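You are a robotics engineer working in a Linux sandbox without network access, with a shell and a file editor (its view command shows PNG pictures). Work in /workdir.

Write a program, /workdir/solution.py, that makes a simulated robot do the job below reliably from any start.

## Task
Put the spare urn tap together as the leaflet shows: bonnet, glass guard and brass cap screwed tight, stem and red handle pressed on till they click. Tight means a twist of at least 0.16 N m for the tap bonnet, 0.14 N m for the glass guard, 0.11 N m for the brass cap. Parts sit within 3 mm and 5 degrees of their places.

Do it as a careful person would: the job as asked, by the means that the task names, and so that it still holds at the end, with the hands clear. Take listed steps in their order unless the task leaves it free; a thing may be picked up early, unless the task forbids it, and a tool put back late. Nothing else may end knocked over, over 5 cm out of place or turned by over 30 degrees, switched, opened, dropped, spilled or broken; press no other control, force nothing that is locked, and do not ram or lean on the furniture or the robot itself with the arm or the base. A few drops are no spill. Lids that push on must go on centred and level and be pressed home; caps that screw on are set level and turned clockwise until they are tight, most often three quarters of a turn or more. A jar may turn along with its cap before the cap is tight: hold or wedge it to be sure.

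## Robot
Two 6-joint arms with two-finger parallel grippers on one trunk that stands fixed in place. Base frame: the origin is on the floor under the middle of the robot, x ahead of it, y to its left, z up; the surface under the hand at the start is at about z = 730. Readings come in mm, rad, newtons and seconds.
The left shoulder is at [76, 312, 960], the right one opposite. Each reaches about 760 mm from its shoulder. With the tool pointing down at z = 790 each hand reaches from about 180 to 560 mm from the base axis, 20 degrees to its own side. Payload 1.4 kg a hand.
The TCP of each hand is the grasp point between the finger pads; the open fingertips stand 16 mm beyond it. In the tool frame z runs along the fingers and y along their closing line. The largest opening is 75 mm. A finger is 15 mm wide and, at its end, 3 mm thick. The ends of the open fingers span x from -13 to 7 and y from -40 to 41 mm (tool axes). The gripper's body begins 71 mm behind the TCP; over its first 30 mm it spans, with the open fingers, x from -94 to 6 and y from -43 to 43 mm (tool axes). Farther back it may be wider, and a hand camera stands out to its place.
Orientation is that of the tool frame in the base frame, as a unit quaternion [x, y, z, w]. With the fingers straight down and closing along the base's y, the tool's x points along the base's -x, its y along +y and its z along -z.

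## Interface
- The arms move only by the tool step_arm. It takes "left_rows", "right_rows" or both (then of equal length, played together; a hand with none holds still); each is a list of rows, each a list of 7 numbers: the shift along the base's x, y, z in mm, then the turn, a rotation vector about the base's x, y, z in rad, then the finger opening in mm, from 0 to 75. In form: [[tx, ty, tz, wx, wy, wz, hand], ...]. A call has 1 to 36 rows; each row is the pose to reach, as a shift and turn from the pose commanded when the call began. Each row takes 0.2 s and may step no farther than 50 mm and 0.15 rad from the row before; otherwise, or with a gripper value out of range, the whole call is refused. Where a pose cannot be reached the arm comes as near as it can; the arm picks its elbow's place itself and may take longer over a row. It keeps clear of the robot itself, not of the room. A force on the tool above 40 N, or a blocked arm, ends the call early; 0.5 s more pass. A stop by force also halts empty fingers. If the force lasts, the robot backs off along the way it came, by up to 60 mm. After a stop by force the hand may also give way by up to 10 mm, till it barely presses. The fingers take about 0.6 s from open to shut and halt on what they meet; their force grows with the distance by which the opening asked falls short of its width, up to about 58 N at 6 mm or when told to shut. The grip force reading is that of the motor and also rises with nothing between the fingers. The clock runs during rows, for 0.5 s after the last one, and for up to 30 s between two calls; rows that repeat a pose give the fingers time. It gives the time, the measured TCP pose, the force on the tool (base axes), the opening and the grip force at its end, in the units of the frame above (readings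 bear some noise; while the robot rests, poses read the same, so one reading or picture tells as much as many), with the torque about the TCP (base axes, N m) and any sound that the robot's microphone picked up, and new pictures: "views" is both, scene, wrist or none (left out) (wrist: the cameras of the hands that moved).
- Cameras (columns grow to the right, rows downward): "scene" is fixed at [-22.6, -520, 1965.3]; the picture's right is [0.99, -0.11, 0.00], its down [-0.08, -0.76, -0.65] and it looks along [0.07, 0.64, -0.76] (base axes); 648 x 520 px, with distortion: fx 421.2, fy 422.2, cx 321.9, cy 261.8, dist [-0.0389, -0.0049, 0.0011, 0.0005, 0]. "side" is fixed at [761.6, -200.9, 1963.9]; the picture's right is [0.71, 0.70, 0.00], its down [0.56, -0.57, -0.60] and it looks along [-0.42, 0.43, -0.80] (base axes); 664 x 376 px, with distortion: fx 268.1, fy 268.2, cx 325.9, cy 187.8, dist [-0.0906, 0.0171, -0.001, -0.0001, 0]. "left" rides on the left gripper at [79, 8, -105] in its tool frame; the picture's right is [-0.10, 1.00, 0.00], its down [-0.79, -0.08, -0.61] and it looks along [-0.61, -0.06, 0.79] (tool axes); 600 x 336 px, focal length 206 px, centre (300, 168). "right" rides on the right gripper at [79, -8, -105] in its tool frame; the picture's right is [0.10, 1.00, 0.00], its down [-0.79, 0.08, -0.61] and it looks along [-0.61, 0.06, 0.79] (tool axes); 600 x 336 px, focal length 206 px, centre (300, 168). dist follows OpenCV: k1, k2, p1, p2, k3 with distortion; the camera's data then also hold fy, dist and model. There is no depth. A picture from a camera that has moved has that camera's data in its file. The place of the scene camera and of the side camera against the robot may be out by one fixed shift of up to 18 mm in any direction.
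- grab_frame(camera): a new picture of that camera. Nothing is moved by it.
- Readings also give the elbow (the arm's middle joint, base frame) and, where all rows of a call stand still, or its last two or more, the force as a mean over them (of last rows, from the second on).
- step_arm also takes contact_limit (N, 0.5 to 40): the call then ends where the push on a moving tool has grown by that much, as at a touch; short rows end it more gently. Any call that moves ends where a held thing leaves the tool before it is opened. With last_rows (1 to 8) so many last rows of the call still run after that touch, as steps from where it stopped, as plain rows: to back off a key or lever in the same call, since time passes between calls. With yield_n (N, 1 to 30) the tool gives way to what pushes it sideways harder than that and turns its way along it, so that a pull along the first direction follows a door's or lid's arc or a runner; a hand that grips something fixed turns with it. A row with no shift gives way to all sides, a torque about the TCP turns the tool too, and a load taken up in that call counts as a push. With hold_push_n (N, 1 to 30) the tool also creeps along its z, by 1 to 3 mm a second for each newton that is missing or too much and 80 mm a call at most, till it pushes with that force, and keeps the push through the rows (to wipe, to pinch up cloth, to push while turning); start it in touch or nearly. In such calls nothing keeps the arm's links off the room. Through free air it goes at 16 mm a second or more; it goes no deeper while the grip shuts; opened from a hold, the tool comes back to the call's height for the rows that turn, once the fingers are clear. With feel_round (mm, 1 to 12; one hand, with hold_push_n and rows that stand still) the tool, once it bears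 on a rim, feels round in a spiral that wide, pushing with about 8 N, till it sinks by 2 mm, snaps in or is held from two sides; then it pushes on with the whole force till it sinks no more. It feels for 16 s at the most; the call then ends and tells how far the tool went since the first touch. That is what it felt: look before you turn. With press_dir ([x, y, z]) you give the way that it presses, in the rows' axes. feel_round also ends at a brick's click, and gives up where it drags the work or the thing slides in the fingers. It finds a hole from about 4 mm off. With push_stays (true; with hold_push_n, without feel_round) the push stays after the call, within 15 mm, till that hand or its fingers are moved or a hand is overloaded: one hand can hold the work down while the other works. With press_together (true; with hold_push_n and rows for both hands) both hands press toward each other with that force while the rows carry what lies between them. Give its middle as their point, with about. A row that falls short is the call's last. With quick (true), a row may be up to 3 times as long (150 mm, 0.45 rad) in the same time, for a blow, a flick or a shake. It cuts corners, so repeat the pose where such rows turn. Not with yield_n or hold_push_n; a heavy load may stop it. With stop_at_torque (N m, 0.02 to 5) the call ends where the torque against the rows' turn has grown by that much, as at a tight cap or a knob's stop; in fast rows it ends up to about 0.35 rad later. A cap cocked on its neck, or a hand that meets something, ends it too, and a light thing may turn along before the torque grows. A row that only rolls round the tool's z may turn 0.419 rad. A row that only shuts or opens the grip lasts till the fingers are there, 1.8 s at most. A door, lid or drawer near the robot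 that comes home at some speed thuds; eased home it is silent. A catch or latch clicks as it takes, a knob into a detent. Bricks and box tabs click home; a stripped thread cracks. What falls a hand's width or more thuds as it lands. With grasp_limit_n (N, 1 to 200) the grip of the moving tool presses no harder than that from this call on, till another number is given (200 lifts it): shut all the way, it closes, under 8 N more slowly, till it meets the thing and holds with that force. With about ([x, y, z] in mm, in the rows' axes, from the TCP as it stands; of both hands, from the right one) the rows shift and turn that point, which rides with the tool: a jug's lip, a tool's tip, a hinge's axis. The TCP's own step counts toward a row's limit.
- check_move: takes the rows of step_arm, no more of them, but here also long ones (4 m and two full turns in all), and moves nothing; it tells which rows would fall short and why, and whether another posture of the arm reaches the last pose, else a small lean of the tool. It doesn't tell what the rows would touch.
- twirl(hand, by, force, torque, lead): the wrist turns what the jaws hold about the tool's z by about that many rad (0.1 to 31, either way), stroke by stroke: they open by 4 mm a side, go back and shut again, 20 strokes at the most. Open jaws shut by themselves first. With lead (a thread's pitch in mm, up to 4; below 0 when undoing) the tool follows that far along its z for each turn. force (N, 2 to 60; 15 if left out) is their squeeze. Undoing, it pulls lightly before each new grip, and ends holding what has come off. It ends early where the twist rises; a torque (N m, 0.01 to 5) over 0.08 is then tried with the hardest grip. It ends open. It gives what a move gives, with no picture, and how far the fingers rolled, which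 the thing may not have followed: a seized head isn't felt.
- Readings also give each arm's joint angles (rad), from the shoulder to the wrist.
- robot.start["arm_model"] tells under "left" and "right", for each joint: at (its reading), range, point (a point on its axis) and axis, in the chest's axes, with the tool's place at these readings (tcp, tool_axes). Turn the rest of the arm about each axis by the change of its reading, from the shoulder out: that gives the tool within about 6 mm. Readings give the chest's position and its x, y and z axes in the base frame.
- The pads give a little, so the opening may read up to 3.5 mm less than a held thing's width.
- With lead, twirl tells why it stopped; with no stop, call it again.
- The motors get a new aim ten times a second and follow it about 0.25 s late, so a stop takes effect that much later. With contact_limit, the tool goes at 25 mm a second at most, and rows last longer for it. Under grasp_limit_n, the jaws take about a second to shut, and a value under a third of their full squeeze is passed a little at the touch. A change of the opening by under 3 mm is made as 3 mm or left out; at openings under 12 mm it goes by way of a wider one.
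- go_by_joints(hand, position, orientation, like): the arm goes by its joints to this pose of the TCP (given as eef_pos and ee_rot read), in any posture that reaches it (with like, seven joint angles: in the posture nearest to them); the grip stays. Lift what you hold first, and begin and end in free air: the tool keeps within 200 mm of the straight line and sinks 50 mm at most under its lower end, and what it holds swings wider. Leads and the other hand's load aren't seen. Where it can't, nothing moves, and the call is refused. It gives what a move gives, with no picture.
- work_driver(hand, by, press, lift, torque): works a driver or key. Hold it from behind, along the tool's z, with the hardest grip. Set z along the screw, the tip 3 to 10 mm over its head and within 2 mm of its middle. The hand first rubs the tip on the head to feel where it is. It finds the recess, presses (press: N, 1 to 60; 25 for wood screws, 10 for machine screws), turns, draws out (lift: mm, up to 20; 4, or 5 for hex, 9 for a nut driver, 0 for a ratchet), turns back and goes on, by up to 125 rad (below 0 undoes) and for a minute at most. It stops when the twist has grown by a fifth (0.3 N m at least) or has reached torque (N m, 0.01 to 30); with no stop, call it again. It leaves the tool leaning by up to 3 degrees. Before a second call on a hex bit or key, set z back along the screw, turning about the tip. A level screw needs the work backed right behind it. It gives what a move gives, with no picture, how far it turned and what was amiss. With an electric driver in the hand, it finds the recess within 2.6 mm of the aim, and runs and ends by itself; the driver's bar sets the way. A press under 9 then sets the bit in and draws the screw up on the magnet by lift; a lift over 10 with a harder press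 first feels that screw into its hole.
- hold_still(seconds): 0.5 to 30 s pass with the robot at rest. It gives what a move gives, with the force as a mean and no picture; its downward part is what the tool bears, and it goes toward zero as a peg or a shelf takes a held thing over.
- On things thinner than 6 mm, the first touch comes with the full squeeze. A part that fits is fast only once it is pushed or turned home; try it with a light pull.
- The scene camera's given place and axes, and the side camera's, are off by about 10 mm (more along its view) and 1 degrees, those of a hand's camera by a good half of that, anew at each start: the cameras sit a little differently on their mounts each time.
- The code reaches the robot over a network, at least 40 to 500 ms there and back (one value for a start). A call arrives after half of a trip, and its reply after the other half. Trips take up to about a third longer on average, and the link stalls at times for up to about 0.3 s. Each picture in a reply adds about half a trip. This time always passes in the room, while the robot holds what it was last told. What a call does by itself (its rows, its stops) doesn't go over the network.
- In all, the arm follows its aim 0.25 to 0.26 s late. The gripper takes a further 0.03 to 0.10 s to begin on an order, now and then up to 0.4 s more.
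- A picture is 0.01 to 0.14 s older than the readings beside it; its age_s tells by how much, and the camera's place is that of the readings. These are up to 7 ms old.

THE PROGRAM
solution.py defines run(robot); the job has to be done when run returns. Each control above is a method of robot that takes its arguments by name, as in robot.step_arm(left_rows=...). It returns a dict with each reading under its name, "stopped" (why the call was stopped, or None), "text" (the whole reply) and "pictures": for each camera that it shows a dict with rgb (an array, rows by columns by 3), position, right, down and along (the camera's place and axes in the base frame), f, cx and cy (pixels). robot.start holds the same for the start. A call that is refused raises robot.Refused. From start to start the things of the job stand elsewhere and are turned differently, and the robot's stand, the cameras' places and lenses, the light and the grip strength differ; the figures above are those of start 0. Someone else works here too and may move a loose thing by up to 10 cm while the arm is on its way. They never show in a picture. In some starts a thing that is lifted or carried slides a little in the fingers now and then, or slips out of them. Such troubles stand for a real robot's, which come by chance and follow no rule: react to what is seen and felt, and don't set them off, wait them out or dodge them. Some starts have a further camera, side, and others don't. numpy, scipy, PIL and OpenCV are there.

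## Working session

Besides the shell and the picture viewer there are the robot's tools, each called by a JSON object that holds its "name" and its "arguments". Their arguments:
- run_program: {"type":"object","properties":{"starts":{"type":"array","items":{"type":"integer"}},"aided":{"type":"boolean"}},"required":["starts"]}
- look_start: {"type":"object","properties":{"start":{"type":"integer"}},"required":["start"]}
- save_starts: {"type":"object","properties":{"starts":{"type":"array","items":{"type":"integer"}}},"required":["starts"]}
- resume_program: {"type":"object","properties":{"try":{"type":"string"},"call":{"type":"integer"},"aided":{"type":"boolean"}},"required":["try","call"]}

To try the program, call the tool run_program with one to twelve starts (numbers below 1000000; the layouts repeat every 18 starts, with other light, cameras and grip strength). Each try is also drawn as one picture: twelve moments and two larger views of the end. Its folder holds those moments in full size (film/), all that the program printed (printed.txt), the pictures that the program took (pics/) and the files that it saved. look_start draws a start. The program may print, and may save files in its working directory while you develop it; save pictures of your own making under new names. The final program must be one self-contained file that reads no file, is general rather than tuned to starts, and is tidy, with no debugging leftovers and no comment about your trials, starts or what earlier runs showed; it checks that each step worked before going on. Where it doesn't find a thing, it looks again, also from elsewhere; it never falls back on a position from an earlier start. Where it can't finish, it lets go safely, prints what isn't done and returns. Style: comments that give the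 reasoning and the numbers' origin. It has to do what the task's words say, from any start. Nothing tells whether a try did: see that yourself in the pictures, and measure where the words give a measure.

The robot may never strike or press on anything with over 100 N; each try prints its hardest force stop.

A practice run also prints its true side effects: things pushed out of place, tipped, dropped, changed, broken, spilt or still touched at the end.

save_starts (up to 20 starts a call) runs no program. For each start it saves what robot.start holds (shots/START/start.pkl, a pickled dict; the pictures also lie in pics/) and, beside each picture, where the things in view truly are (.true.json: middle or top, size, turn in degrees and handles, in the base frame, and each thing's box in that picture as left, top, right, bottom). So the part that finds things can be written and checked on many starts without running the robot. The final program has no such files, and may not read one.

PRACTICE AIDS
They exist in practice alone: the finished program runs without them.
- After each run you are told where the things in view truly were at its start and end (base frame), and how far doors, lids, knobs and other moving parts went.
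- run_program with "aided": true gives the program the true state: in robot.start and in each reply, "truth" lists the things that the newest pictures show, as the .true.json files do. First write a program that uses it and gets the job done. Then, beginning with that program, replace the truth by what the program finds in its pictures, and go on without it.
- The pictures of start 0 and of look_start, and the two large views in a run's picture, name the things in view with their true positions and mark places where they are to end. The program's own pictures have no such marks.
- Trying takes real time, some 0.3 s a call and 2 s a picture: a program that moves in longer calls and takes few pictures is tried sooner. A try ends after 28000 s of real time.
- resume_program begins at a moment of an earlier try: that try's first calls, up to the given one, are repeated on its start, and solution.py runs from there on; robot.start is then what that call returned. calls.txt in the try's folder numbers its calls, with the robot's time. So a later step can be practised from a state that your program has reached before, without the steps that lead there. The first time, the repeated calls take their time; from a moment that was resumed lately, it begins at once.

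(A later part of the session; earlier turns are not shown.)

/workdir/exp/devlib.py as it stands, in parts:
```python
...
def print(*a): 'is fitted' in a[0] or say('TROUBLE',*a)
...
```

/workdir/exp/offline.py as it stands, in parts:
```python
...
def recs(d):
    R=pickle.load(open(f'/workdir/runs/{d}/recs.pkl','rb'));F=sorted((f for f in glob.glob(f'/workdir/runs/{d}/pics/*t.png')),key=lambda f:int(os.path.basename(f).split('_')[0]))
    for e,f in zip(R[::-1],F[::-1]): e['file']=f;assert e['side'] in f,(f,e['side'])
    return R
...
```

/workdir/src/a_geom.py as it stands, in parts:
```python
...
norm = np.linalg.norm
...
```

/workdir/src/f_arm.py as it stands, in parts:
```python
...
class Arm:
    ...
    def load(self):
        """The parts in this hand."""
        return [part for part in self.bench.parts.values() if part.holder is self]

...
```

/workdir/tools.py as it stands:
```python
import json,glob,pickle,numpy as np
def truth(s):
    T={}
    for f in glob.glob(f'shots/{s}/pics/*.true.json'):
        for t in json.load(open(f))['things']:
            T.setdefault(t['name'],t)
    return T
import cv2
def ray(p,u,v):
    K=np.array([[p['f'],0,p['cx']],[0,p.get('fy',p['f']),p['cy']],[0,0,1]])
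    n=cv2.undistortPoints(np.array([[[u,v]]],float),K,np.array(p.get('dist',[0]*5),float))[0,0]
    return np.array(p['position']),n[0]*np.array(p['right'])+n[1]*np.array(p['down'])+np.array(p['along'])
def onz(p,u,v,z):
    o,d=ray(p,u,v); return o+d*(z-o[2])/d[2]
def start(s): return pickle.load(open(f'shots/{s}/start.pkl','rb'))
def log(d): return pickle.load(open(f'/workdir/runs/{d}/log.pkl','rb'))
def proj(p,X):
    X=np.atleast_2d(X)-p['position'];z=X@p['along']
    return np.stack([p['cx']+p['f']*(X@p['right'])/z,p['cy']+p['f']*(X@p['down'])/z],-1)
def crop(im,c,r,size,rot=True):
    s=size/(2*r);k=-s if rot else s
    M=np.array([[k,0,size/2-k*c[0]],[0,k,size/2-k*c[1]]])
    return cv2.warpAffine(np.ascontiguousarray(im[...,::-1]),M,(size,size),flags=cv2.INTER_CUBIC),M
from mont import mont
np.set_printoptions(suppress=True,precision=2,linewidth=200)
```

{"name": "run_program", "arguments": {"starts": [3612,3609,3610,3600,3601,3604]}}

```text
start 3612: the program ran to its end; ended at 1823 s after 1166 calls; force stops 0; side effects: none; picture: runs/033_start3612/film.png
truly, at the start (base frame, mm): tap service stand middle [512.0, 83.0, 776.0], turned -109.0 degrees; silicone seat middle [662.0, 372.0, 752.0], turned -83.0 degrees; tap spring middle [508.0, 248.0, 746.0], turned 2.0 degrees; rubber bush middle [588.0, -219.0, 745.0], turned 80.0 degrees; sight glass tube middle [523.0, -190.0, 783.0], turned -90.0 degrees; tap stem middle [576.0, 196.0, 737.0], turned 130.0 degrees; tap bonnet middle [549.0, 321.0, 758.0], turned 64.0 degrees; red tap handle middle [499.0, 214.0, 743.0], turned 37.0 degrees; glass guard middle [661.0, -140.0, 750.0], turned 120.0 degrees; brass cap middle [604.0, -171.0, 746.0], turned 167.0 degrees
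truly, at the end (base frame, mm): tap service stand middle [512.0, 83.0, 776.0], turned -110.0 degrees; silicone seat middle [476.0, 95.0, 810.0], turned -106.0 degrees; rubber bush middle [527.0, 77.0, 821.0], turned 97.0 degrees; sight glass tube middle [527.0, 77.0, 862.0], turned -62.0 degrees; tap stem middle [476.0, 95.0, 835.0], turned 80.0 degrees; tap bonnet middle [476.0, 96.0, 828.0], turned 34.0 degrees; red tap handle middle [476.0, 95.0, 877.0], turned 69.0 degrees; glass guard middle [527.0, 77.0, 860.0], turned 151.0 degrees; brass cap middle [527.0, 77.0, 906.0], turned -153.0 degrees; first tap parts board middle [568.0, 300.0, 740.0], turned -90.0 degrees; second tap parts board middle [568.0, -150.0, 744.0], turned -90.0 degrees
Setback: the seat is not where it was.
The seat is fitted.
Setback: no hand can take the stem where it lies.
The stem is fitted.
The spring is fitted.
The bonnet is fitted.
The handle is fitted.
The bush is fitted.
The tube is fitted.
The guard is fitted.
The cap is fitted.

start 3609: the program ran to its end; ended at 2182 s after 1673 calls; force stops 0; side effects: none; picture: runs/033_start3609/film.png
truly, at the start (base frame, mm): tap service stand middle [609.0, 86.0, 776.0], turned 167.0 degrees; silicone seat middle [482.0, 300.0, 752.0], turned -112.0 degrees; tap spring middle [564.0, 359.0, 746.0], turned 28.0 degrees; rubber bush middle [546.0, -107.0, 745.0], turned 22.0 degrees; sight glass tube middle [523.0, -190.0, 783.0], turned -90.0 degrees; tap stem middle [626.0, 389.0, 745.0], turned 149.0 degrees; tap bonnet middle [565.0, 313.0, 758.0], turned -57.0 degrees; red tap handle middle [520.0, 263.0, 745.0], turned -45.0 degrees; glass guard middle [481.0, -134.0, 750.0], turned 76.0 degrees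; brass cap middle [549.0, -60.0, 743.0], turned 112.0 degrees; first tap parts board middle [571.0, 319.0, 740.0], turned -80.0 degrees
truly, at the end (base frame, mm): tap service stand middle [610.0, 84.0, 776.0], turned 167.0 degrees; sight glass tube middle [606.0, 69.0, 862.0], turned -66.0 degrees; tap bonnet middle [619.0, 121.0, 828.0], turned -77.0 degrees; red tap handle middle [618.0, 121.0, 877.0], turned 157.0 degrees; glass guard middle [607.0, 68.0, 860.0], turned 146.0 degrees; brass cap middle [607.0, 68.0, 906.0], turned -101.0 degrees; first tap parts board middle [574.0, 319.0, 740.0], turned -79.0 degrees; second tap parts board middle [568.0, -149.0, 744.0], turned -90.0 degrees
The seat is fitted.
The stem is fitted.
The spring is fitted.
The bonnet is fitted.
The handle is fitted.
Setback: the bush does not go into its place.
The bush is fitted.
The tube is fitted.
The guard is fitted.
The cap is fitted.
Giving up: the fingers missed the handle. Not done: squaring the handle.

start 3610: the program ran to its end; ended at 2005 s after 1269 calls; force stops 0; side effects: none; picture: runs/033_start3610/film.png
truly, at the start (base frame, mm): tap service stand middle [537.0, 27.0, 776.0], turned 32.0 degrees; silicone seat middle [500.0, 183.0, 752.0], turned -45.0 degrees; tap spring middle [574.0, 300.0, 746.0], turned 26.0 degrees; rubber bush middle [543.0, -289.0, 741.0], turned 6.0 degrees; sight glass tube middle [529.0, -240.0, 783.0], turned -90.0 degrees; tap stem middle [672.0, 289.0, 743.0], turned -15.0 degrees; tap bonnet middle [635.0, 246.0, 758.0], turned -180.0 degrees; red tap handle middle [549.0, 187.0, 745.0], turned 30.0 degrees; glass guard middle [533.0, -172.0, 752.0], turned -27.0 degrees; brass cap middle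 [487.0, -271.0, 746.0], turned 154.0 degrees
truly, at the end (base frame, mm): tap service stand middle [537.0, 27.0, 776.0], turned 32.0 degrees; silicone seat middle [557.0, -5.0, 810.0], turned -90.0 degrees; rubber bush middle [528.0, 40.0, 821.0], turned 63.0 degrees; sight glass tube middle [528.0, 40.0, 862.0], turned -71.0 degrees; tap bonnet middle [558.0, -5.0, 828.0], turned 148.0 degrees; red tap handle middle [557.0, -5.0, 877.0], turned 32.0 degrees; glass guard middle [529.0, 40.0, 860.0], turned 138.0 degrees; brass cap middle [529.0, 40.0, 906.0], turned 175.0 degrees; first tap parts board middle [567.0, 250.0, 740.0], turned -90.0 degrees; second tap parts board middle [574.0, -201.0, 744.0], turned -90.0 degrees
The seat is fitted.
The stem is fitted.
The spring is fitted.
The bonnet is fitted.
The handle is fitted.
The bush is fitted.
The tube is fitted.
The guard is fitted.
The cap is fitted.

start 3600: the program ran to its end; ended at 2104 s after 1275 calls; force stops 0; side effects: none; picture: runs/033_start3600/film.png
truly, at the start (base frame, mm): tap service stand middle [517.0, 15.0, 776.0], turned 4.0 degrees; silicone seat middle [557.0, 214.0, 752.0], turned 139.0 degrees; tap spring middle [608.0, 313.0, 746.0], turned 50.0 degrees; rubber bush middle [430.0, -136.0, 745.0], turned 41.0 degrees; sight glass tube middle [473.0, -240.0, 783.0], turned -90.0 degrees; tap stem middle [427.0, 319.0, 745.0], turned 25.0 degrees; tap bonnet middle [407.0, 168.0, 754.0], turned 125.0 degrees; red tap handle middle [570.0, 156.0, 741.0], turned -134.0 degrees; glass guard middle [557.0, -122.0, 750.0], turned -45.0 degrees; brass cap middle [516.0, -221.0, 746.0], turned 33.0 degrees; second tap parts board middle [518.0,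 -200.0, 744.0], turned -90.0 degrees; first tap parts board middle [518.0, 250.0, 740.0], turned -90.0 degrees
truly, at the end (base frame, mm): tap service stand middle [517.0, 15.0, 776.0], turned 4.0 degrees; silicone seat middle [520.0, -23.0, 810.0], turned 106.0 degrees; rubber bush middle [516.0, 31.0, 821.0], turned 68.0 degrees; sight glass tube middle [516.0, 31.0, 862.0], turned -66.0 degrees; tap bonnet middle [519.0, -23.0, 828.0], turned 94.0 degrees; red tap handle middle [520.0, -23.0, 877.0], turned -177.0 degrees; glass guard middle [516.0, 31.0, 860.0], turned 156.0 degrees; brass cap middle [516.0, 31.0, 906.0], turned 58.0 degrees; first tap parts board middle [518.0, 249.0, 740.0], turned -90.0 degrees; second tap parts board middle [518.0, -199.0, 744.0], turned -90.0 degrees
The seat is fitted.
The stem is fitted.
The spring is fitted.
The bonnet is fitted.
The handle is fitted.
The bush is fitted.
The tube is fitted.
The guard is fitted.
The cap is fitted.

start 3601: the program ran to its end; ended at 2262 s after 1368 calls; force stops 0; side effects: none; picture: runs/033_start3601/film.png
truly, at the start (base frame, mm): tap service stand middle [549.0, 43.0, 776.0], turned 113.0 degrees; silicone seat middle [588.0, 267.0, 752.0], turned 163.0 degrees; tap spring middle [477.0, 262.0, 746.0], turned 90.0 degrees; rubber bush middle [527.0, -218.0, 745.0], turned -21.0 degrees; sight glass tube middle [473.0, -240.0, 783.0], turned -90.0 degrees; tap stem middle [517.0, 362.0, 737.0], turned -117.0 degrees; tap bonnet middle [524.0, 176.0, 758.0], turned -34.0 degrees; red tap handle middle [548.0, 324.0, 745.0], turned 126.0 degrees; glass guard middle [508.0, -108.0, 749.0], turned 34.0 degrees; brass cap middle [422.0, -157.0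, 746.0], turned 53.0 degrees; second tap parts board middle [518.0, -200.0, 744.0], turned -90.0 degrees; first tap parts board middle [525.0, 254.0, 740.0], turned -92.0 degrees
truly, at the end (base frame, mm): tap service stand middle [549.0, 43.0, 776.0], turned 113.0 degrees; tap bonnet middle [584.0, 58.0, 828.0], turned -134.0 degrees; red tap handle middle [585.0, 58.0, 877.0], turned 112.0 degrees; glass guard middle [535.0, 37.0, 860.0], turned 61.0 degrees; brass cap middle [535.0, 37.0, 906.0], turned 68.0 degrees; first tap parts board middle [525.0, 254.0, 740.0], turned -92.0 degrees; second tap parts board middle [517.0, -201.0, 744.0], turned -90.0 degrees
The seat is fitted.
The stem is fitted.
The spring is fitted.
The bonnet is fitted.
The handle is fitted.
The bush is fitted.
The tube is fitted.
Setback: the fingers missed the guard.
Setback: the guard slipped out of the hand.
The guard is fitted.
The cap is fitted.

start 3604: the program ran to its end; ended at 2035 s after 1335 calls; force stops 0; side effects: none; picture: runs/033_start3604/film.png
truly, at the start (base frame, mm): tap service stand middle [564.0, -69.0, 776.0], turned 175.0 degrees; silicone seat middle [404.0, 227.0, 741.0], turned 95.0 degrees; tap spring middle [579.0, 161.0, 746.0], turned 98.0 degrees; rubber bush middle [578.0, -299.0, 745.0], turned 34.0 degrees; sight glass tube middle [469.0, -341.0, 783.0], turned -90.0 degrees; tap stem middle [472.0, 291.0, 737.0], turned -41.0 degrees; tap bonnet middle [449.0, 168.0, 758.0], turned 69.0 degrees; red tap handle middle [522.0, 105.0, 745.0], turned 34.0 degrees; glass guard middle [608.0, -354.0, 750.0], turned -165.0 degrees; brass cap middle [448.0, -235.0, 746.0], turned -60.0 degrees; second tap parts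 board middle [514.0, -301.0, 744.0], turned -90.0 degrees; first tap parts board middle [527.0, 150.0, 740.0], turned -90.0 degrees
truly, at the end (base frame, mm): tap service stand middle [564.0, -69.0, 776.0], turned 175.0 degrees; sight glass tube middle [563.0, -85.0, 862.0], turned -55.0 degrees; tap bonnet middle [568.0, -31.0, 828.0], turned 42.0 degrees; red tap handle middle [567.0, -31.0, 877.0], turned 175.0 degrees; glass guard middle [563.0, -85.0, 860.0], turned -169.0 degrees; brass cap middle [563.0, -85.0, 906.0], turned -17.0 degrees; second tap parts board middle [514.0, -301.0, 744.0], turned -90.0 degrees; first tap parts board middle [527.0, 150.0, 740.0], turned -90.0 degrees
The seat is fitted.
The stem is fitted.
The spring is fitted.
The bonnet is fitted.
The handle is fitted.
The bush is fitted.
The tube is fitted.
The guard is fitted.
The cap is fitted.
```

```bash
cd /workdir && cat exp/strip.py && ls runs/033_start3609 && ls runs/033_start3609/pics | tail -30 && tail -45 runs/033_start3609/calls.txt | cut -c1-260
```

```text
# strip.py RUN_startS x y z radius first last count : crops around a point from the hand pictures (reading-based poses)
import sys,json,glob,os,cv2,numpy as np
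sys.path.insert(0,'/workdir')
from tools import crop,proj
def strip(d,c,r,first,last,count,size=150,maxd=260):
    out=[]
    for f in sorted(glob.glob(f'/workdir/runs/{d}/pics/*t.png'),key=lambda f:int(os.path.basename(f).split('_')[0])):
        n=int(os.path.basename(f).split('_')[0])
        if not first<=n<=last: continue
        p=json.load(open(f[:-3]+'json'));p={k:np.array(v) if isinstance(v,list) else v for k,v in p.items()}
        z=(c-p['position'])@p['along'];u=proj(p,c)[0]
        if 40<z and np.linalg.norm(c-p['position'])<maxd and 30<u[0]<570 and 20<u[1]<316: out.append((n,f,u,r*p['f']/z))
    out=[out[k] for k in sorted(set(np.linspace(0,len(out)-1,count).round().astype(int)))] if out else []
    tiles=[]
    for n,f,u,R in out:
        im=cv2.imread(f)[...,::-1];im=np.clip(255*(im/np.percentile(im,97))**.7,0,255).astype('uint8');o=crop(im,u,R,size)[0];cv2.putText(o,os.path.basename(f)[:-4],(2,11),0,.35,(0,255,255));tiles.append(o)
    return tiles+[np.zeros((size,size,3),'uint8')]*(count-len(tiles))
if __name__=='__main__':
    a=sys.argv;t=strip(a[1],np.array(a[2:5],float),float(a[5]),int(a[6]),int(a[7]),int(a[8]),200,330)
    cv2.imwrite('/tmp/a.png',np.vstack([np.hstack(t[i:i+6]) for i in range(0,len(t),6)]))
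calls.txt
film
film.png
pics
printed.txt
solution.py
922_left.json
922_left.png
927_right.json
927_right.png
928_left.json
928_left.png
945_right.json
945_right.png
946_left.json
946_left.png
951_right.json
951_right.png
952_left.json
952_left.png
962_right.json
962_right.png
963_left.json
963_left.png
971_left.json
971_left.png
983_left.json
983_left.png
987_left.json
987_left.png
990_left.json
990_left.png
992_left.json
992_left.png
999_left.json
999_left.png
1629 2125.0 s step_arm
1630 2126.3 s step_arm
1631 2130.3 s step_arm
1632 2130.4 s grab_frame
1633 2130.6 s grab_frame
1634 2131.5 s step_arm
1635 2132.9 s step_arm
1636 2133.7 s step_arm
1637 2139.2 s step_arm
1638 2140.0 s step_arm
1639 2141.0 s step_arm
1640 2145.0 s step_arm
1641 2145.1 s grab_frame
1642 2145.5 s grab_frame
1643 2146.4 s step_arm
1644 2147.2 s step_arm
1645 2148.3 s step_arm
1646 2149.2 s step_arm
1647 2152.2 s step_arm
1648 2153.2 s step_arm
1649 2154.4 s step_arm
1650 2155.4 s step_arm
1651 2156.3 s step_arm
1652 2157.3 s step_arm
1653 2159.0 s step_arm
1654 2159.1 s grab_frame
1655 2164.6 s step_arm
1656 2164.7 s grab_frame
1657 2166.1 s step_arm
1658 2166.2 s grab_frame
1659 2167.1 s step_arm
1660 2167.9 s step_arm
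1661 2168.7 s step_arm
1662 2169.5 s step_arm
1663 2170.3 s step_arm
1664 2170.4 s grab_frame
1665 2171.3 s step_arm
1666 2172.1 s step_arm
1667 2172.9 s step_arm
1668 2173.7 s step_arm
1669 2174.5 s step_arm
1670 2175.7 s step_arm
1671 2176.7 s step_arm
1672 2178.4 s step_arm
1673 2181.8 s step_arm
```

```bash
cd /workdir && export OMP_NUM_THREADS=1 && python3 exp/strip.py 033_start3609 618 121 870 50 400 1673 24 && cp /tmp/a.png /tmp/s1.png && python3 exp/strip.py 033_start3609 618 121 875 45 1620 1673 6 && cp /tmp/a.png /tmp/s2.png
```

```text
(no output)
```

View /tmp/s1.png

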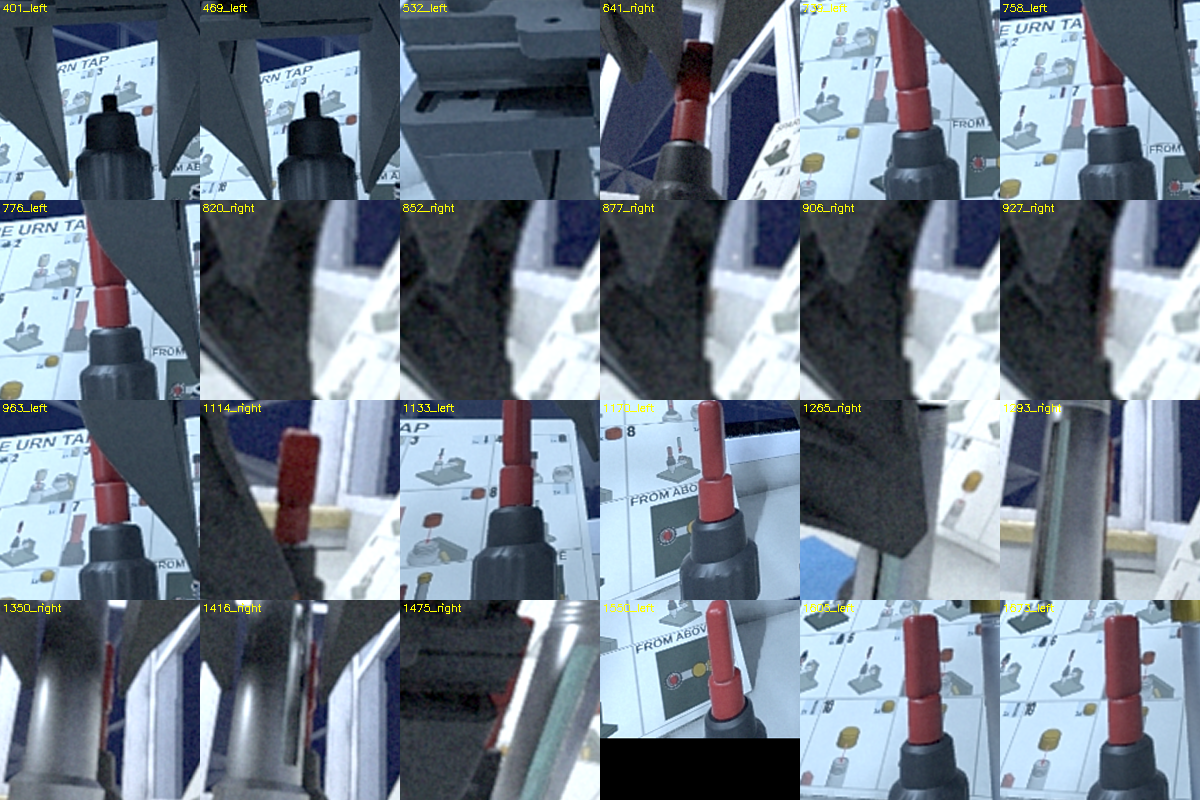

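View /tmp/s2.png

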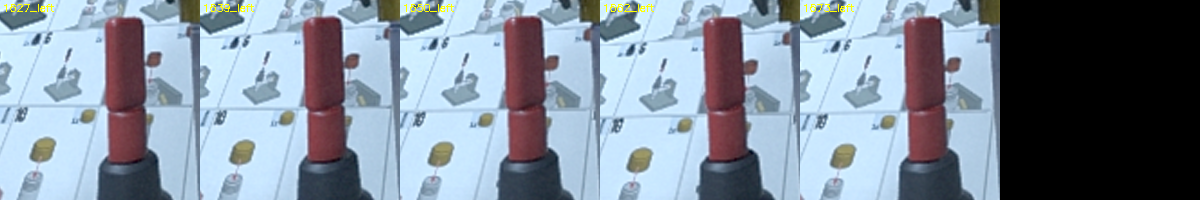

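```bash
cd /workdir && ls runs/033_start3609/pics | grep png | sort -n | tail -12; cat mont.py; cat runs/033_start3609/pics/$(ls runs/033_start3609/pics | grep json | sort -n | tail -1) | head -c 1500; ls runs/033_start3609/film
```

```text
1672_right.png
1673_left.png
1683_right.png
1684_left.png
1694_right.png
1695_left.png
1703_right.png
1704_left.png
1716_left.png
1718_left.png
1720_left.png
1726_left.png
import sys,cv2,numpy as np
# usage: mont.py cols scale rot180 files...
def mont(ims,cols,out='/tmp/a.png'):
    h=max(i.shape[0] for i in ims);w=max(i.shape[1] for i in ims)
    ims=[cv2.copyMakeBorder(i,0,h-i.shape[0],0,w-i.shape[1],cv2.BORDER_CONSTANT) for i in ims]
    while len(ims)%cols: ims.append(ims[0]*0)
    cv2.imwrite(out,np.vstack([np.hstack(ims[i:i+cols]) for i in range(0,len(ims),cols)]))
if __name__=='__main__':
    cols=int(sys.argv[1]);sc=float(sys.argv[2]);rot=int(sys.argv[3]);ims=[]
    for f in sys.argv[4:]:
        im=cv2.imread(f)
        if rot: im=im[::-1,::-1].copy()
        im=cv2.resize(im,None,fx=sc,fy=sc,interpolation=cv2.INTER_CUBIC if sc>1 else cv2.INTER_AREA)
        cv2.putText(im,f.split('/')[-1][:-4],(3,12),0,0.4,(0,255,255),1);ims.append(im)
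    mont(ims,cols)
{"position": [488.6, 150.9, 931.4], "right": [0.2849, 0.9575, 0.0457], "down": [0.1558, -0.0933, 0.9834], "along": [0.9458, -0.2731, -0.1758], "f": 205.7, "cx": 300.0, "cy": 168.0, "age_s": 0.026}00_0s.png
01_49s.png
02_133s.png
03_240s.png
04_343s.png
05_528s.png
06_728s.png
07_1056s.png
08_1236s.png
09_1520s.png
10_1781s.png
11_2182s.png
```

```bash
cd /workdir && P=runs/033_start3609/pics; python3 mont.py 2 1.2 1 $P/1716_left.png $P/1718_left.png $P/1720_left.png $P/1726_left.png; cat $P/1718_left.json $P/1720_left.json $P/1726_left.json
```

```text
{"position": [477.2, 149.2, 970.1], "right": [0.2748, 0.9604, 0.0469], "down": [0.1669, -0.0957, 0.9813], "along": [0.9469, -0.2618, -0.1865], "f": 205.7, "cx": 300.0, "cy": 168.0, "age_s": 0.04}{"position": [484.8, 149.6, 949.1], "right": [0.2733, 0.9608, 0.0478], "down": [0.1582, -0.094, 0.983], "along": [0.9488, -0.261, -0.1775], "f": 205.7, "cx": 300.0, "cy": 168.0, "age_s": 0.017}{"position": [488.6, 150.9, 931.4], "right": [0.2849, 0.9575, 0.0457], "down": [0.1558, -0.0933, 0.9834], "along": [0.9458, -0.2731, -0.1758], "f": 205.7, "cx": 300.0, "cy": 168.0, "age_s": 0.026}
```

View /tmp/a.png

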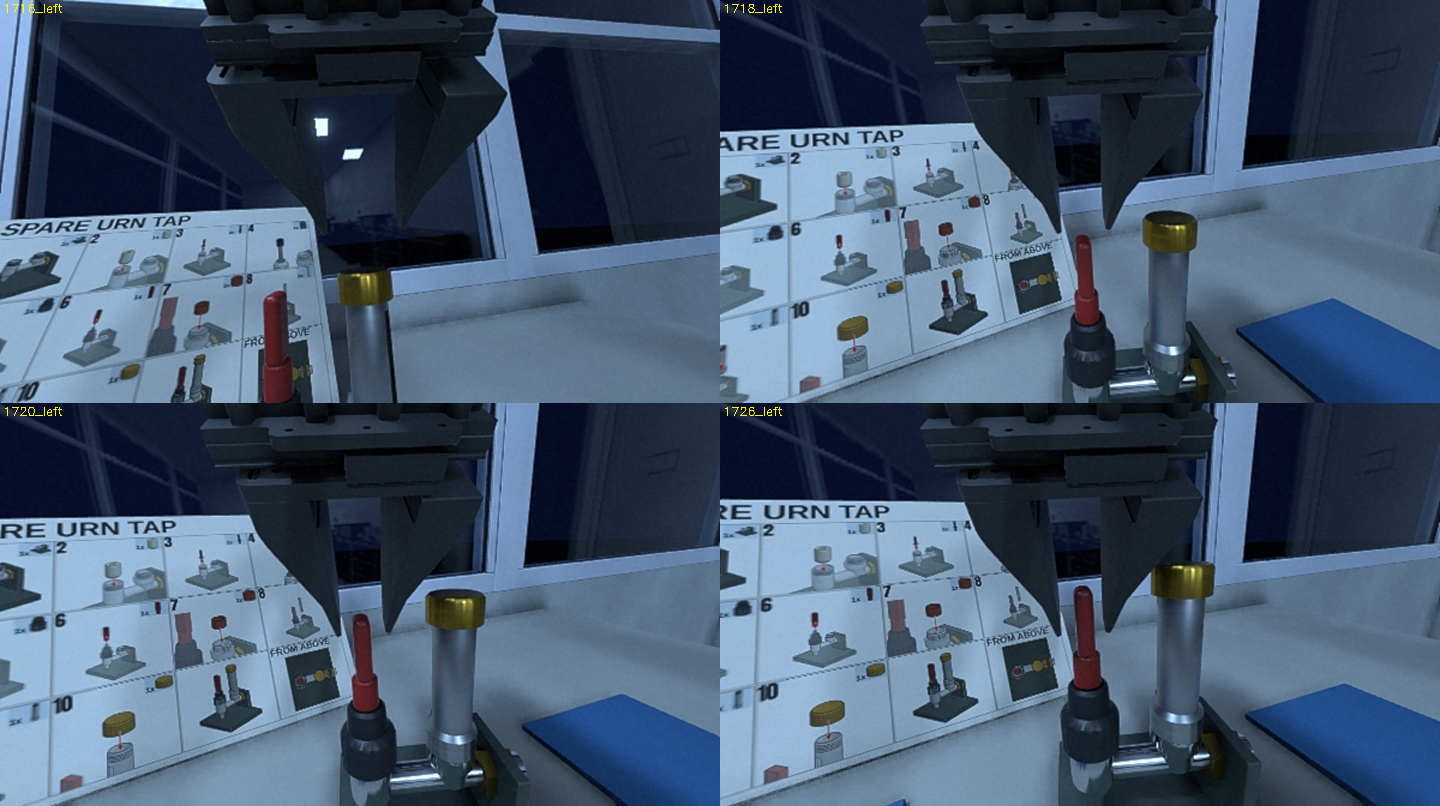

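```bash
cd /workdir && export OMP_NUM_THREADS=1 && cat > exp/hyaw.py <<'E'
import pickle,glob,sys,re
for d in sorted(sum((glob.glob(f'/workdir/runs/{a}*') for a in sys.argv[1:]),[])):
    try: R=pickle.load(open(d+'/recs.pkl','rb'))
    except Exception as e: continue
    ck={m[0]:int(m[1]) for m in re.findall(r'CHECKPOINT (\w+) call (\d+)',open(d+'/out.txt',errors='ignore').read())}
    out=[];last=None
    for r in R:
        h=r['truth'].get('red tap handle');s=r['truth'].get('tap service stand')
        if not h or r['n']<ck.get('handle_on',1e9): continue
        y=round((h['yaw']-s['yaw']+90)%180-90)
        if last is None or abs(y-last)>=2: out.append((r['n'],y));last=y
    print(d.split('/')[-1],{k:v for k,v in ck.items() if k in('handle','bush','tube','guard_on','guard','cap_on','cap')},out)
E
python3 exp/hyaw.py 027 028 032
```

```text
027_start20 {'handle': 618, 'bush': 706, 'tube': 755, 'guard_on': 844, 'guard': 982, 'cap_on': 1036, 'cap': 1171} [(592, 0)]
027_start21 {'handle': 566, 'bush': 654, 'tube': 707, 'guard_on': 796, 'guard': 924, 'cap_on': 983, 'cap': 1109} [(542, -2), (569, 0)]
027_start27 {'handle': 613, 'bush': 702, 'tube': 755, 'guard_on': 847, 'guard': 1000, 'cap_on': 1049, 'cap': 1218} [(589, -3), (616, 0)]
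027_start28 {'handle': 652, 'bush': 758, 'tube': 808, 'guard_on': 924, 'guard': 1101, 'cap_on': 1151, 'cap': 1285} [(626, 1)]
027_start29 {'handle': 815, 'bush': 908, 'tube': 965, 'guard_on': 1056, 'guard': 1208, 'cap_on': 1276, 'cap': 1411} [(788, -2), (817, 0)]
027_start30 {'handle': 637, 'bush': 765, 'tube': 816, 'guard_on': 909, 'guard': 1041, 'cap_on': 1103, 'cap': 1232} [(590, 0)]
028_start36 {'handle': 605, 'bush': 696, 'tube': 744, 'guard_on': 838, 'guard': 1153, 'cap_on': 1203, 'cap': 1349} [(577, 2), (607, 0)]
028_start37 {'handle': 572, 'bush': 663, 'tube': 715, 'guard_on': 813, 'guard': 943, 'cap_on': 1004, 'cap': 1138} [(547, 0)]
028_start40 {'handle': 626, 'bush': 708, 'tube': 758, 'guard_on': 857, 'guard': 994, 'cap_on': 1040, 'cap': 1197} [(602, -1)]
028_start41 {'handle': 538, 'bush': 625, 'tube': 680, 'guard_on': 778, 'guard': 913, 'cap_on': 972, 'cap': 1100} [(517, 0)]
028_start42 {'handle': 602, 'bush': 726, 'tube': 777, 'guard_on': 871, 'guard': 1006, 'cap_on': 1059, 'cap': 1193} [(576, 0)]
028_start51 {'handle': 614, 'bush': 701, 'tube': 754, 'guard_on': 842, 'guard': 979, 'cap_on': 1043, 'cap': 1180} [(588, 4), (617, 1)]
032_start45 {'handle': 628, 'bush': 716, 'tube': 769, 'guard_on': 887, 'guard': 1041, 'cap_on': 1095, 'cap': 1237} [(601, 0)]
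032_start46 {'handle': 604, 'bush': 705, 'tube': 754, 'guard_on': 867, 'guard': 1015, 'cap_on': 1060, 'cap': 1193} [(576, 2)]
032_start48 {'handle': 638, 'bush': 731, 'tube': 785, 'guard_on': 877, 'guard': 1024, 'cap_on': 1082, 'cap': 1220} [(610, -2)]
032_start52 {'handle': 637, 'bush': 791, 'tube': 843, 'guard_on': 945, 'guard': 1078, 'cap_on': 1150, 'cap': 1283} [(614, -1)]
```

```bash
cd /workdir && cat > solution.py <<'E'
import numpy as np
def run(robot):
    def show(tag, r):
        t={x['name']:x for x in r.get('truth',[])}
        print(tag, r['left_eef_pos'], r['left_ee_rot'], 'F',r['left_force'],'T',r['left_torque'],'op',r['left_opening'],r['left_grasp_force'],[(n,t[n]['centre'],t[n]['yaw'],t[n]['tilt']) for n in ('red tap handle','tap service stand') if n in t])
    def go(op,**k):
        return robot.step_arm(left_rows=[[0,0,0,0,0,0,op]],views='wrist',**k)
    show('start',robot.start)
    show('25',go(0,grasp_limit_n=25))
    show('25',go(0,grasp_limit_n=25))
    show('40',go(0,grasp_limit_n=40))
    show('200',go(0,grasp_limit_n=200))
    show('open',go(20,grasp_limit_n=200))
    show('200',go(0,grasp_limit_n=200))
    show('open',go(20,grasp_limit_n=200))
E
```

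```text
(no output)
```

{"name": "resume_program", "arguments": {"try": "033_start3609", "call": 1669, "aided": true}}

```text
start 3609: the program ran to its end; ended at 2183 s after 7 calls; force stops 0; side effects: none; picture: runs/034_start3609/film.png
truly, at the start (base frame, mm): tap service stand middle [609.0, 86.0, 776.0], turned 167.0 degrees; silicone seat middle [482.0, 300.0, 752.0], turned -112.0 degrees; tap spring middle [564.0, 359.0, 746.0], turned 28.0 degrees; rubber bush middle [546.0, -107.0, 745.0], turned 22.0 degrees; sight glass tube middle [523.0, -190.0, 783.0], turned -90.0 degrees; tap stem middle [626.0, 389.0, 745.0], turned 149.0 degrees; tap bonnet middle [565.0, 313.0, 758.0], turned -57.0 degrees; red tap handle middle [520.0, 263.0, 745.0], turned -45.0 degrees; glass guard middle [481.0, -134.0, 750.0], turned 76.0 degrees; brass cap middle [549.0, -60.0, 743.0], turned 112.0 degrees; first tap parts board middle [571.0, 319.0, 740.0], turned -80.0 degrees
truly, at the end (base frame, mm): tap service stand middle [610.0, 84.0, 776.0], turned 167.0 degrees; sight glass tube middle [606.0, 69.0, 862.0], turned -66.0 degrees; tap bonnet middle [619.0, 121.0, 828.0], turned -77.0 degrees; red tap handle middle [618.0, 121.0, 877.0], turned 168.0 degrees; glass guard middle [607.0, 68.0, 860.0], turned 146.0 degrees; brass cap middle [607.0, 68.0, 906.0], turned -101.0 degrees; first tap parts board middle [574.0, 319.0, 740.0], turned -79.0 degrees; tap leaflet middle [844.0, 304.0, 863.0], turned -81.0 degrees; second tap parts board middle [568.0, -149.0, 744.0], turned -90.0 degrees
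start [610.4, 114.4, 894.3] [0.097, 0.931, -0.046, 0.349] F [6.3, -1.0, -0.3] T [-0.03, 0.03, 0.02] op 24.4 0.0 [('red tap handle', [618.0, 121.0, 877.0], 167.0, 0), ('tap service stand', [610.0, 84.0, 776.0], 167.0, 0)]
25 [611.2, 114.2, 896.2] [0.098, 0.931, -0.048, 0.348] F [-5.2, 2.2, -0.6] T [-0.02, -0.07, -0.01] op 14.7 22.2 [('red tap handle', [618.0, 121.0, 878.0], 158.0, 0), ('tap service stand', [610.0, 84.0, 776.0], 167.0, 0)]
25 [611.2, 114.2, 896.2] [0.097, 0.931, -0.048, 0.348] F [-5.1, 1.9, 0.5] T [-0.03, -0.1, 0.05] op 14.7 22.0 [('red tap handle', [618.0, 121.0, 878.0], 157.0, 0), ('tap service stand', [610.0, 84.0, 776.0], 167.0, 0)]
40 [611.4, 114.0, 895.7] [0.098, 0.931, -0.048, 0.35] F [4.2, -1.5, 0.3] T [0.05, 0.07, 0.03] op 14.5 34.0 [('red tap handle', [618.0, 120.0, 877.0], 157.0, 1), ('tap service stand', [610.0, 84.0, 776.0], 167.0, 0)]
200 [611.4, 114.9, 895.7] [0.097, 0.93, -0.048, 0.35] F [5.7, -2.9, 0.0] T [0.0, 0.06, -0.02] op 14.3 58.3 [('red tap handle', [618.0, 121.0, 877.0], 157.0, 1), ('tap service stand', [610.0, 84.0, 776.0], 167.0, 0)]
open [612.5, 114.5, 898.8] [0.096, 0.93, -0.048, 0.351] F [-4.4, 0.6, 0.4] T [-0.03, -0.01, 0.01] op 20.2 0.1 [('red tap handle', [618.0, 121.0, 877.0], 157.0, 0), ('tap service stand', [610.0, 84.0, 776.0], 167.0, 0)]
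200 [612.3, 114.4, 898.3] [0.097, 0.929, -0.048, 0.353] F [4.3, -2.3, 2.0] T [0.03, 0.1, -0.01] op 9.2 57.4 [('red tap handle', [619.0, 121.0, 877.0], 168.0, 1), ('tap service stand', [610.0, 84.0, 776.0], 167.0, 0)]
open [612.3, 114.2, 897.9] [0.097, 0.929, -0.048, 0.353] F [1.9, -0.2, 0.9] T [-0.01, -0.01, 0.03] op 20.2 0.1 [('red tap handle', [618.0, 121.0, 877.0], 168.0, 0), ('tap service stand', [610.0, 84.0, 776.0], 167.0, 0)]
```

```bash
cd /workdir && cp final_v2.py solution.py; ls runs/034_start3609/pics | grep png; python3 - <<'E'
import cv2,glob,numpy as np,os
fs=sorted(glob.glob('/workdir/runs/034_start3609/pics/*left.png'),key=lambda f:int(os.path.basename(f).split('_')[0]))
fs=['/workdir/runs/033_start3609/pics/1726_left.png']+fs
out=[]
for f in fs[:8]:
    im=cv2.imread(f)[::-1,::-1];im=np.clip(255*(im/np.percentile(im,97))**.6,0,255).astype('uint8')
    c=cv2.resize(im[130:250,260:360],None,fx=3.4,fy=3.4,interpolation=cv2.INTER_CUBIC);cv2.putText(c,os.path.basename(f),(2,12),0,.45,(0,255,255));out.append(c)
while len(out)%4: out.append(out[0]*0)
cv2.imwrite('/tmp/a.png',np.vstack([np.hstack(out[i:i+4]) for i in range(0,len(out),4)]))
E
```

```text
1733_left.png
1734_left.png
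1735_left.png
1736_left.png
1737_left.png
1738_left.png
1739_left.png
```

View /tmp/a.png

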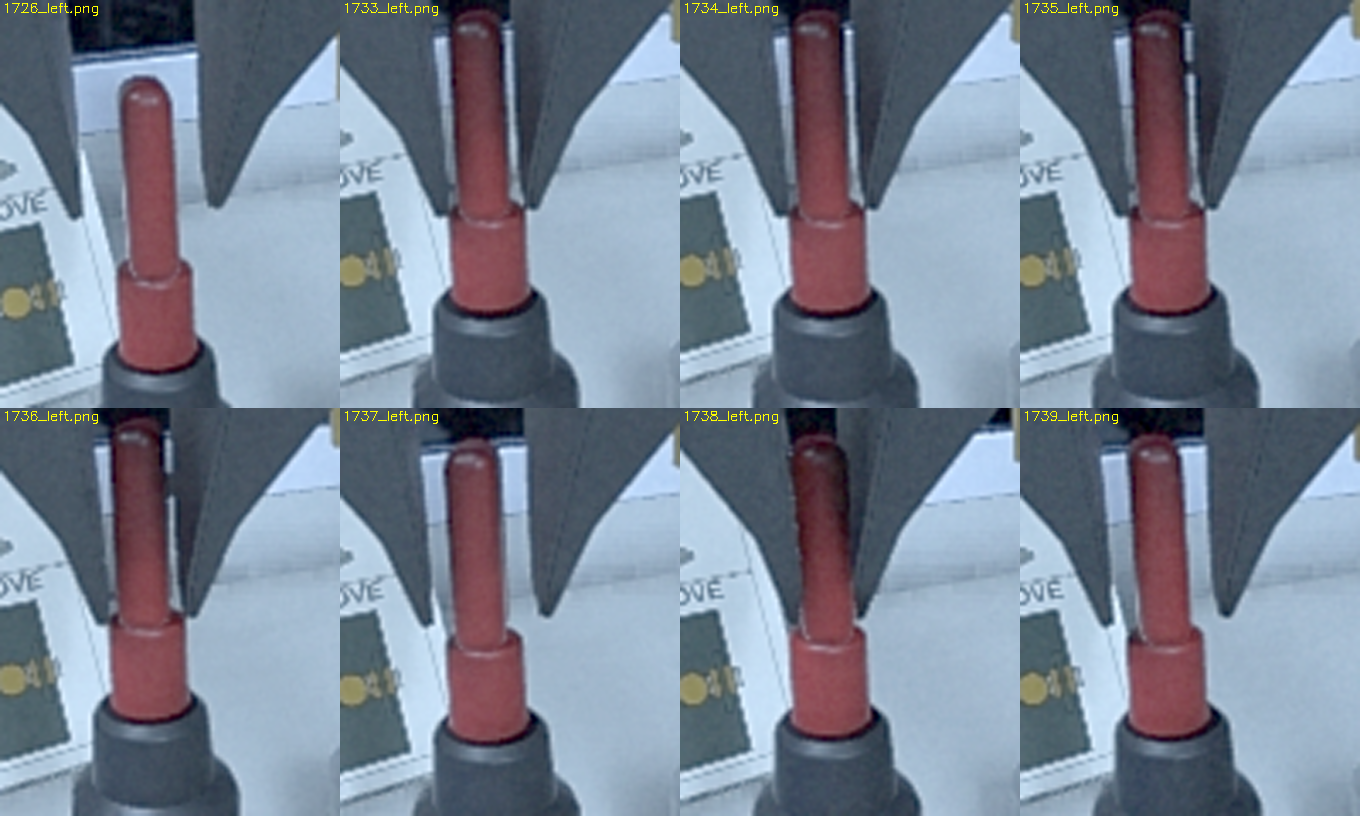

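```bash
cd /workdir && export OMP_NUM_THREADS=1 && cat > exp/t_end.py <<'E'
import re,glob,numpy as np,sys
rows=[]
for f in sorted(sum((glob.glob(f'/workdir/runs/{a}*/out.txt') for a in sys.argv[1:]),[])):
    L=[];part=''
    for l in open(f,errors='ignore'):
        if l.startswith('EV ====='): part=l.split()[-1]
        m=re.match(r'\s+#(\d+) t\d+ step (\w) \((\d+), \[([^\]]*)\]\) (\{[^}]*\})? ?p \[([^\]]*)\] F \[([^\]]*)\].* op ([\d.]+)',l)
        if m: L.append((int(m[1]),m[2],np.array(m[4].split(','),float),m[5] or '',np.array(m[6].split(),float),np.array(m[7].split(),float),part,float(m[8])))
    for a,b,c in zip(L,L[1:],L[2:]):
        if 'grasp_limit' in c[3] and c[2][6]==0 and c[7]>3 and a[1]==b[1]==c[1] and not b[3] and abs(b[2][2]-1.5)>1e-6 or False:
            e=(b[4]-a[4])-b[2][:3]
            rows.append((f.split('/')[-2],c[0],c[6],e,b[5][2],c[4][2],c[4]-b[4]))
E=np.array([r[3] for r in rows]);hi=np.array([r[5]>790 for r in rows]);free=np.array([r[4]<3.2 for r in rows])
for nm,s in(('high',hi&free),('table',~hi&free)):
    n=np.linalg.norm(E[s],axis=1);print(nm,s.sum(),'pcts',np.percentile(n,[50,75,90,95,99,100]).round(1),'z',np.percentile(E[s,2],[0,1,5,50,95,99,100]).round(1))
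import collections
by=collections.defaultdict(list)
for r in rows:
    if r[4]<3.2: by[r[2],r[5]>790].append(np.linalg.norm(r[3]))
for k,v in sorted(by.items()): print(k,len(v),np.percentile(v,[50,90,100]).round(1))
E
python3 exp/t_end.py 027 028 032
```

```text
high 610 pcts [0.9 1.8 2.9 3.5 4.8 5.5] z [-5.  -3.4 -2.6 -0.2  1.9  3.5  5.1]
table 96 pcts [0.6 1.1 1.8 2.1 2.4 3.2] z [-2.  -1.7 -1.3 -0.2  0.8  1.2  1.6]
('aside', np.False_) 11 [0.6 1.2 1.7]
('bonnet', np.False_) 15 [0.5 1.4 2.1]
('bonnet', np.True_) 182 [0.7 2.9 5.2]
('bush', np.False_) 19 [0.7 1.3 1.5]
('cap', np.False_) 9 [0.5 1.  1.1]
('cap', np.True_) 184 [0.8 2.8 5.1]
('guard', np.False_) 6 [0.8 1.5 1.8]
('guard', np.True_) 196 [1.1 3.1 5.5]
('handle', np.False_) 2 [0.8 1.  1.1]
('handle', np.True_) 16 [0.9 3.  3.5]
('seat', np.False_) 16 [0.8 2.  2.3]
('spring', np.False_) 16 [0.7 1.8 2.3]
('stem', np.False_) 2 [2.7 3.1 3.2]
('stem', np.True_) 16 [1.5 3.4 4.8]
('tube', np.True_) 16 [0.9 2.2 2.3]
```

```bash
cd /workdir && export OMP_NUM_THREADS=1 && cat exp/t_sq.py exp/t_plan3.py | head -80; cat dev.py | head -20; ls runs/033_start3612/pics | grep png | sort -n | sed -n '18,75p' | tr '\n' ' '
```

```text
exec(open('/workdir/exp/offline.py').read())
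for d in sys.argv[1:]:
    b=ck(d,'cap');plan=Plan(b,STEP['handle']);plan.part.put(plan.at_height(147),spread(.4,.7),b.stand)
    for g in plan.grasps: g.opening=max(g.opening,24)
    try: g,T=plan.pushing();print(d[-7:],f'{g.arm.side[0]}{alpha(g)}/z{g.held[2,3]:.0f}/w{g.width:.0f}','crowd %.1f'%g.crowding(T,plan.things),flush=True)
    except Trouble: print(d[-7:],'NONE')
exec(open('/workdir/exp/offline.py').read())
# planning costs for stem and handle from the checkpoints of aided runs
for d in sys.argv[1:]:
    out=[]
    for k,ckn in ((1,'seat'),(3,'spring'),(4,'bonnet')):
        b=ck(d,ckn);step=STEPS[k];plan=Plan(b,step)
        if plan.part.known:
            c,g,T=plan.cheapest(plan.grasps,plan.to_go);out.append(f'{step.name[:3]} {c:.1f}')
        if step.finish=='click':
            plan.part.put(plan.at_height(step.home+1),spread(1,1),b.stand)
            try: g,T=plan.pushing();out.append(f'push {g.arm.side[0]}{alpha(g)}/z{g.held[2,3]:.0f}/w{g.width:.0f}')
            except Trouble: out.append('push NONE')
    print(d[-7:],*out,flush=True)
# loads the src modules into one namespace for offline work
import glob,sys,os
sys.path.insert(0,'/workdir')
from tools import *
for _f in sorted(glob.glob('/workdir/src/[a-y]_*.py')): exec(compile(open(_f).read(),_f,'exec'))
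def draw(view,items,c=None,r=None,size=400,gam=0.7):
    im=np.clip(255*(np.maximum(view.image,0)/1.35)**gam,0,255).astype('uint8')
    if c is None:
        s=size/600;M=np.array([[-s,0,599*s],[0,-s,335*s]]);o=cv2.warpAffine(im[...,::-1].copy(),M,(size,int(336*s)),flags=cv2.INTER_CUBIC)
    else:
        d=(c-view.T[:3,3])@view.T[:3,2];o,M=crop(im,view.project(c),r*view.f/d,size)
    for shape,T in items:
        e=Edges(shape,T,view,500)
        for uv,ou in zip(e.uv,e.outer):
            x,y=np.round(M@[uv[0],uv[1],1]).astype(int)
            if 0<=x<o.shape[1] and 0<=y<o.shape[0]: o[y:y+1+(size>=380),x:x+1+(size>=380)]=(0,255,0) if ou else (255,0,255)
    return o
def tool_of(r,h): return pose(r[h+'_eef_pos'],Rotation.from_quat(r[h+'_ee_rot']).as_matrix())
def cam_of(c): return pose(c['position'],Rotation.from_matrix(np.array([c['right'],c['down'],c['along']]).T).as_matrix())
def mount_of(r,h): return inv(tool_of(r,h))@cam_of(r['pictures'][h])
042_right.png 044_right.png 047_right.png 049_right.png 051_right.png 054_right.png 056_right.png 061_left.png 065_left.png 068_left.png 071_left.png 074_left.png 077_left.png 079_left.png 086_left.png 094_left.png 096_left.png 101_right.png 102_left.png 109_right.png 110_left.png 118_right.png 119_left.png 122_left.png 126_left.png 128_left.png 131_left.png 133_left.png 136_left.png 138_left.png 143_left.png 151_left.png 154_left.png 166_right.png 169_right.png 172_right.png 174_right.png 180_right.png 187_right.png 190_right.png 195_left.png 196_right.png 202_left.png 203_right.png 219_left.png 220_right.png 224_right.png 228_left.png 230_left.png 237_left.png 252_left.png 254_left.png 257_left.png 259_left.png 266_left.png 273_left.png 275_left.png 279_right.png 
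```

```bash
cd /workdir && export OMP_NUM_THREADS=1 && cat exp/offline.py; P=runs/033_start3612/pics; python3 mont.py 3 0.8 1 $P/126_left.png $P/128_left.png $P/131_left.png $P/133_left.png $P/136_left.png $P/138_left.png $P/143_left.png $P/151_left.png $P/154_left.png
```

```text
exec(open('/workdir/dev.py').read())
NAMES={'seat':'silicone seat','stem':'tap stem','spring':'tap spring','bonnet':'tap bonnet','handle':'red tap handle','bush':'rubber bush','tube':'sight glass tube','guard':'glass guard','cap':'brass cap','stand':'tap service stand'}
class Fake:
    def __init__(s,st): s.start=st
def load(d,name='views.pkl'):
    D=pickle.load(open(f'/workdir/runs/{d}/{name}','rb'));b=Bench(Fake(start(0)))
    b.stand.put(D['stand'],spread(.1,.01))
    for t,T in zip(b.boards,D['boards']): t.put(T,spread(.1,.01))
    vs=[];cache={}
    for e in D['views']:
        v=View(e['pic'],e['T']);v.camera=Thing(b.world,'view',None) if len(vs)<20 else type('C',(),{})()
        if len(vs)<20: v.camera.put(e['T'],spread(.4,.1))
        else: v.camera.T=e['T']
        v.hands=[]
        for so,T in e['hands']:
            k=(len(so),so[0][1].tobytes())
            if k not in cache: cache[k]=Shape(so)
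            v.hands.append((cache[k],T))
        v.truth,v.side,v.n,v.tag=e['truth'],e['side'],e['n'],e['tag'];v.arm=0;b.stage(v);vs.append(v)
    return b,vs
def offset(b,tr):
    t=tr[NAMES['stand']];return carry(b.stand.T,[0,3,46])-t['centre']
S7=[1,2,3,5,6,8,10,11,13,14,15,16]
cv2.setNumThreads(0)
def recs(d):
    R=pickle.load(open(f'/workdir/runs/{d}/recs.pkl','rb'));F=sorted((f for f in glob.glob(f'/workdir/runs/{d}/pics/*t.png')),key=lambda f:int(os.path.basename(f).split('_')[0]))
    for e,f in zip(R[::-1],F[::-1]): e['file']=f;assert e['side'] in f,(f,e['side'])
    return R
def scene(d,rs):
    """bench and views for some records of a run (things as of the last one)"""
    b=Bench(Fake(start(0)));vs=[]
    for k,t in enumerate([*b.boards,b.stand,*b.parts.values(),b.leaflet]):
        e=rs[-1]['things'].get(t.name+str(k)*(t.name=='board'))
        if e: t.put(e[0],spread(.1,.01))
    for e in rs:
        v=View({**e['pic'],'rgb':cv2.imread(e['file'])[...,::-1]},e['T']);v.camera=Thing(b.world,'view',None);v.camera.put(e['T'],spread(.3,.07))
        v.hands=[(gripper(e['hands'][0][0]),e['hands'][0][1]),(bulk(e['hands'][1][0]),e['hands'][1][1])];v.truth,v.side,v.n,v.tag=e['truth'],e['side'],e['n'],e['tag'];v.arm=0;vs.append(b.stage(v))
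    return b,vs
def ck(d,name):
    """bench from a checkpoint"""
    D=pickle.load(open(f'/workdir/runs/{d}/ck_{name}.pkl','rb'));b=Bench(Fake(D['start']));th=b.world.things
    old=all(x[0]!='leaflet' for x in D['things']);th=[t for t in th if not(old and t.name=='leaflet')]
    for t,(nm,slot,local,known,h,leads) in zip(th,D['things']):
        t.slot,t.local,t.known,t.leads=slot,local,known,leads;t.holder=None if h is None else b.arms[h[1]] if h[0]=='a' else th[h[1]]
    b.world.mean,b.world.cov=D['mean'],D['cov']
    if old: b.leaflet.slot=b.world.claim(6)
    for a,(aim,reading,ordered) in zip(b.arms,D['arms']): a.aim,a.reading,a.ordered,a.opening=aim,reading,ordered,ordered;a.errors=a.chain.error_twists(reading)
    b.cameras=[th[k] for k in D['views']];b.last_view=View(D['start']['pictures']['left'],np.eye(4));b.truth=D['truth'];return b
def alpha(g): return round(np.arctan2(-g.held[0,2],-g.held[2,2])/DEG)
```

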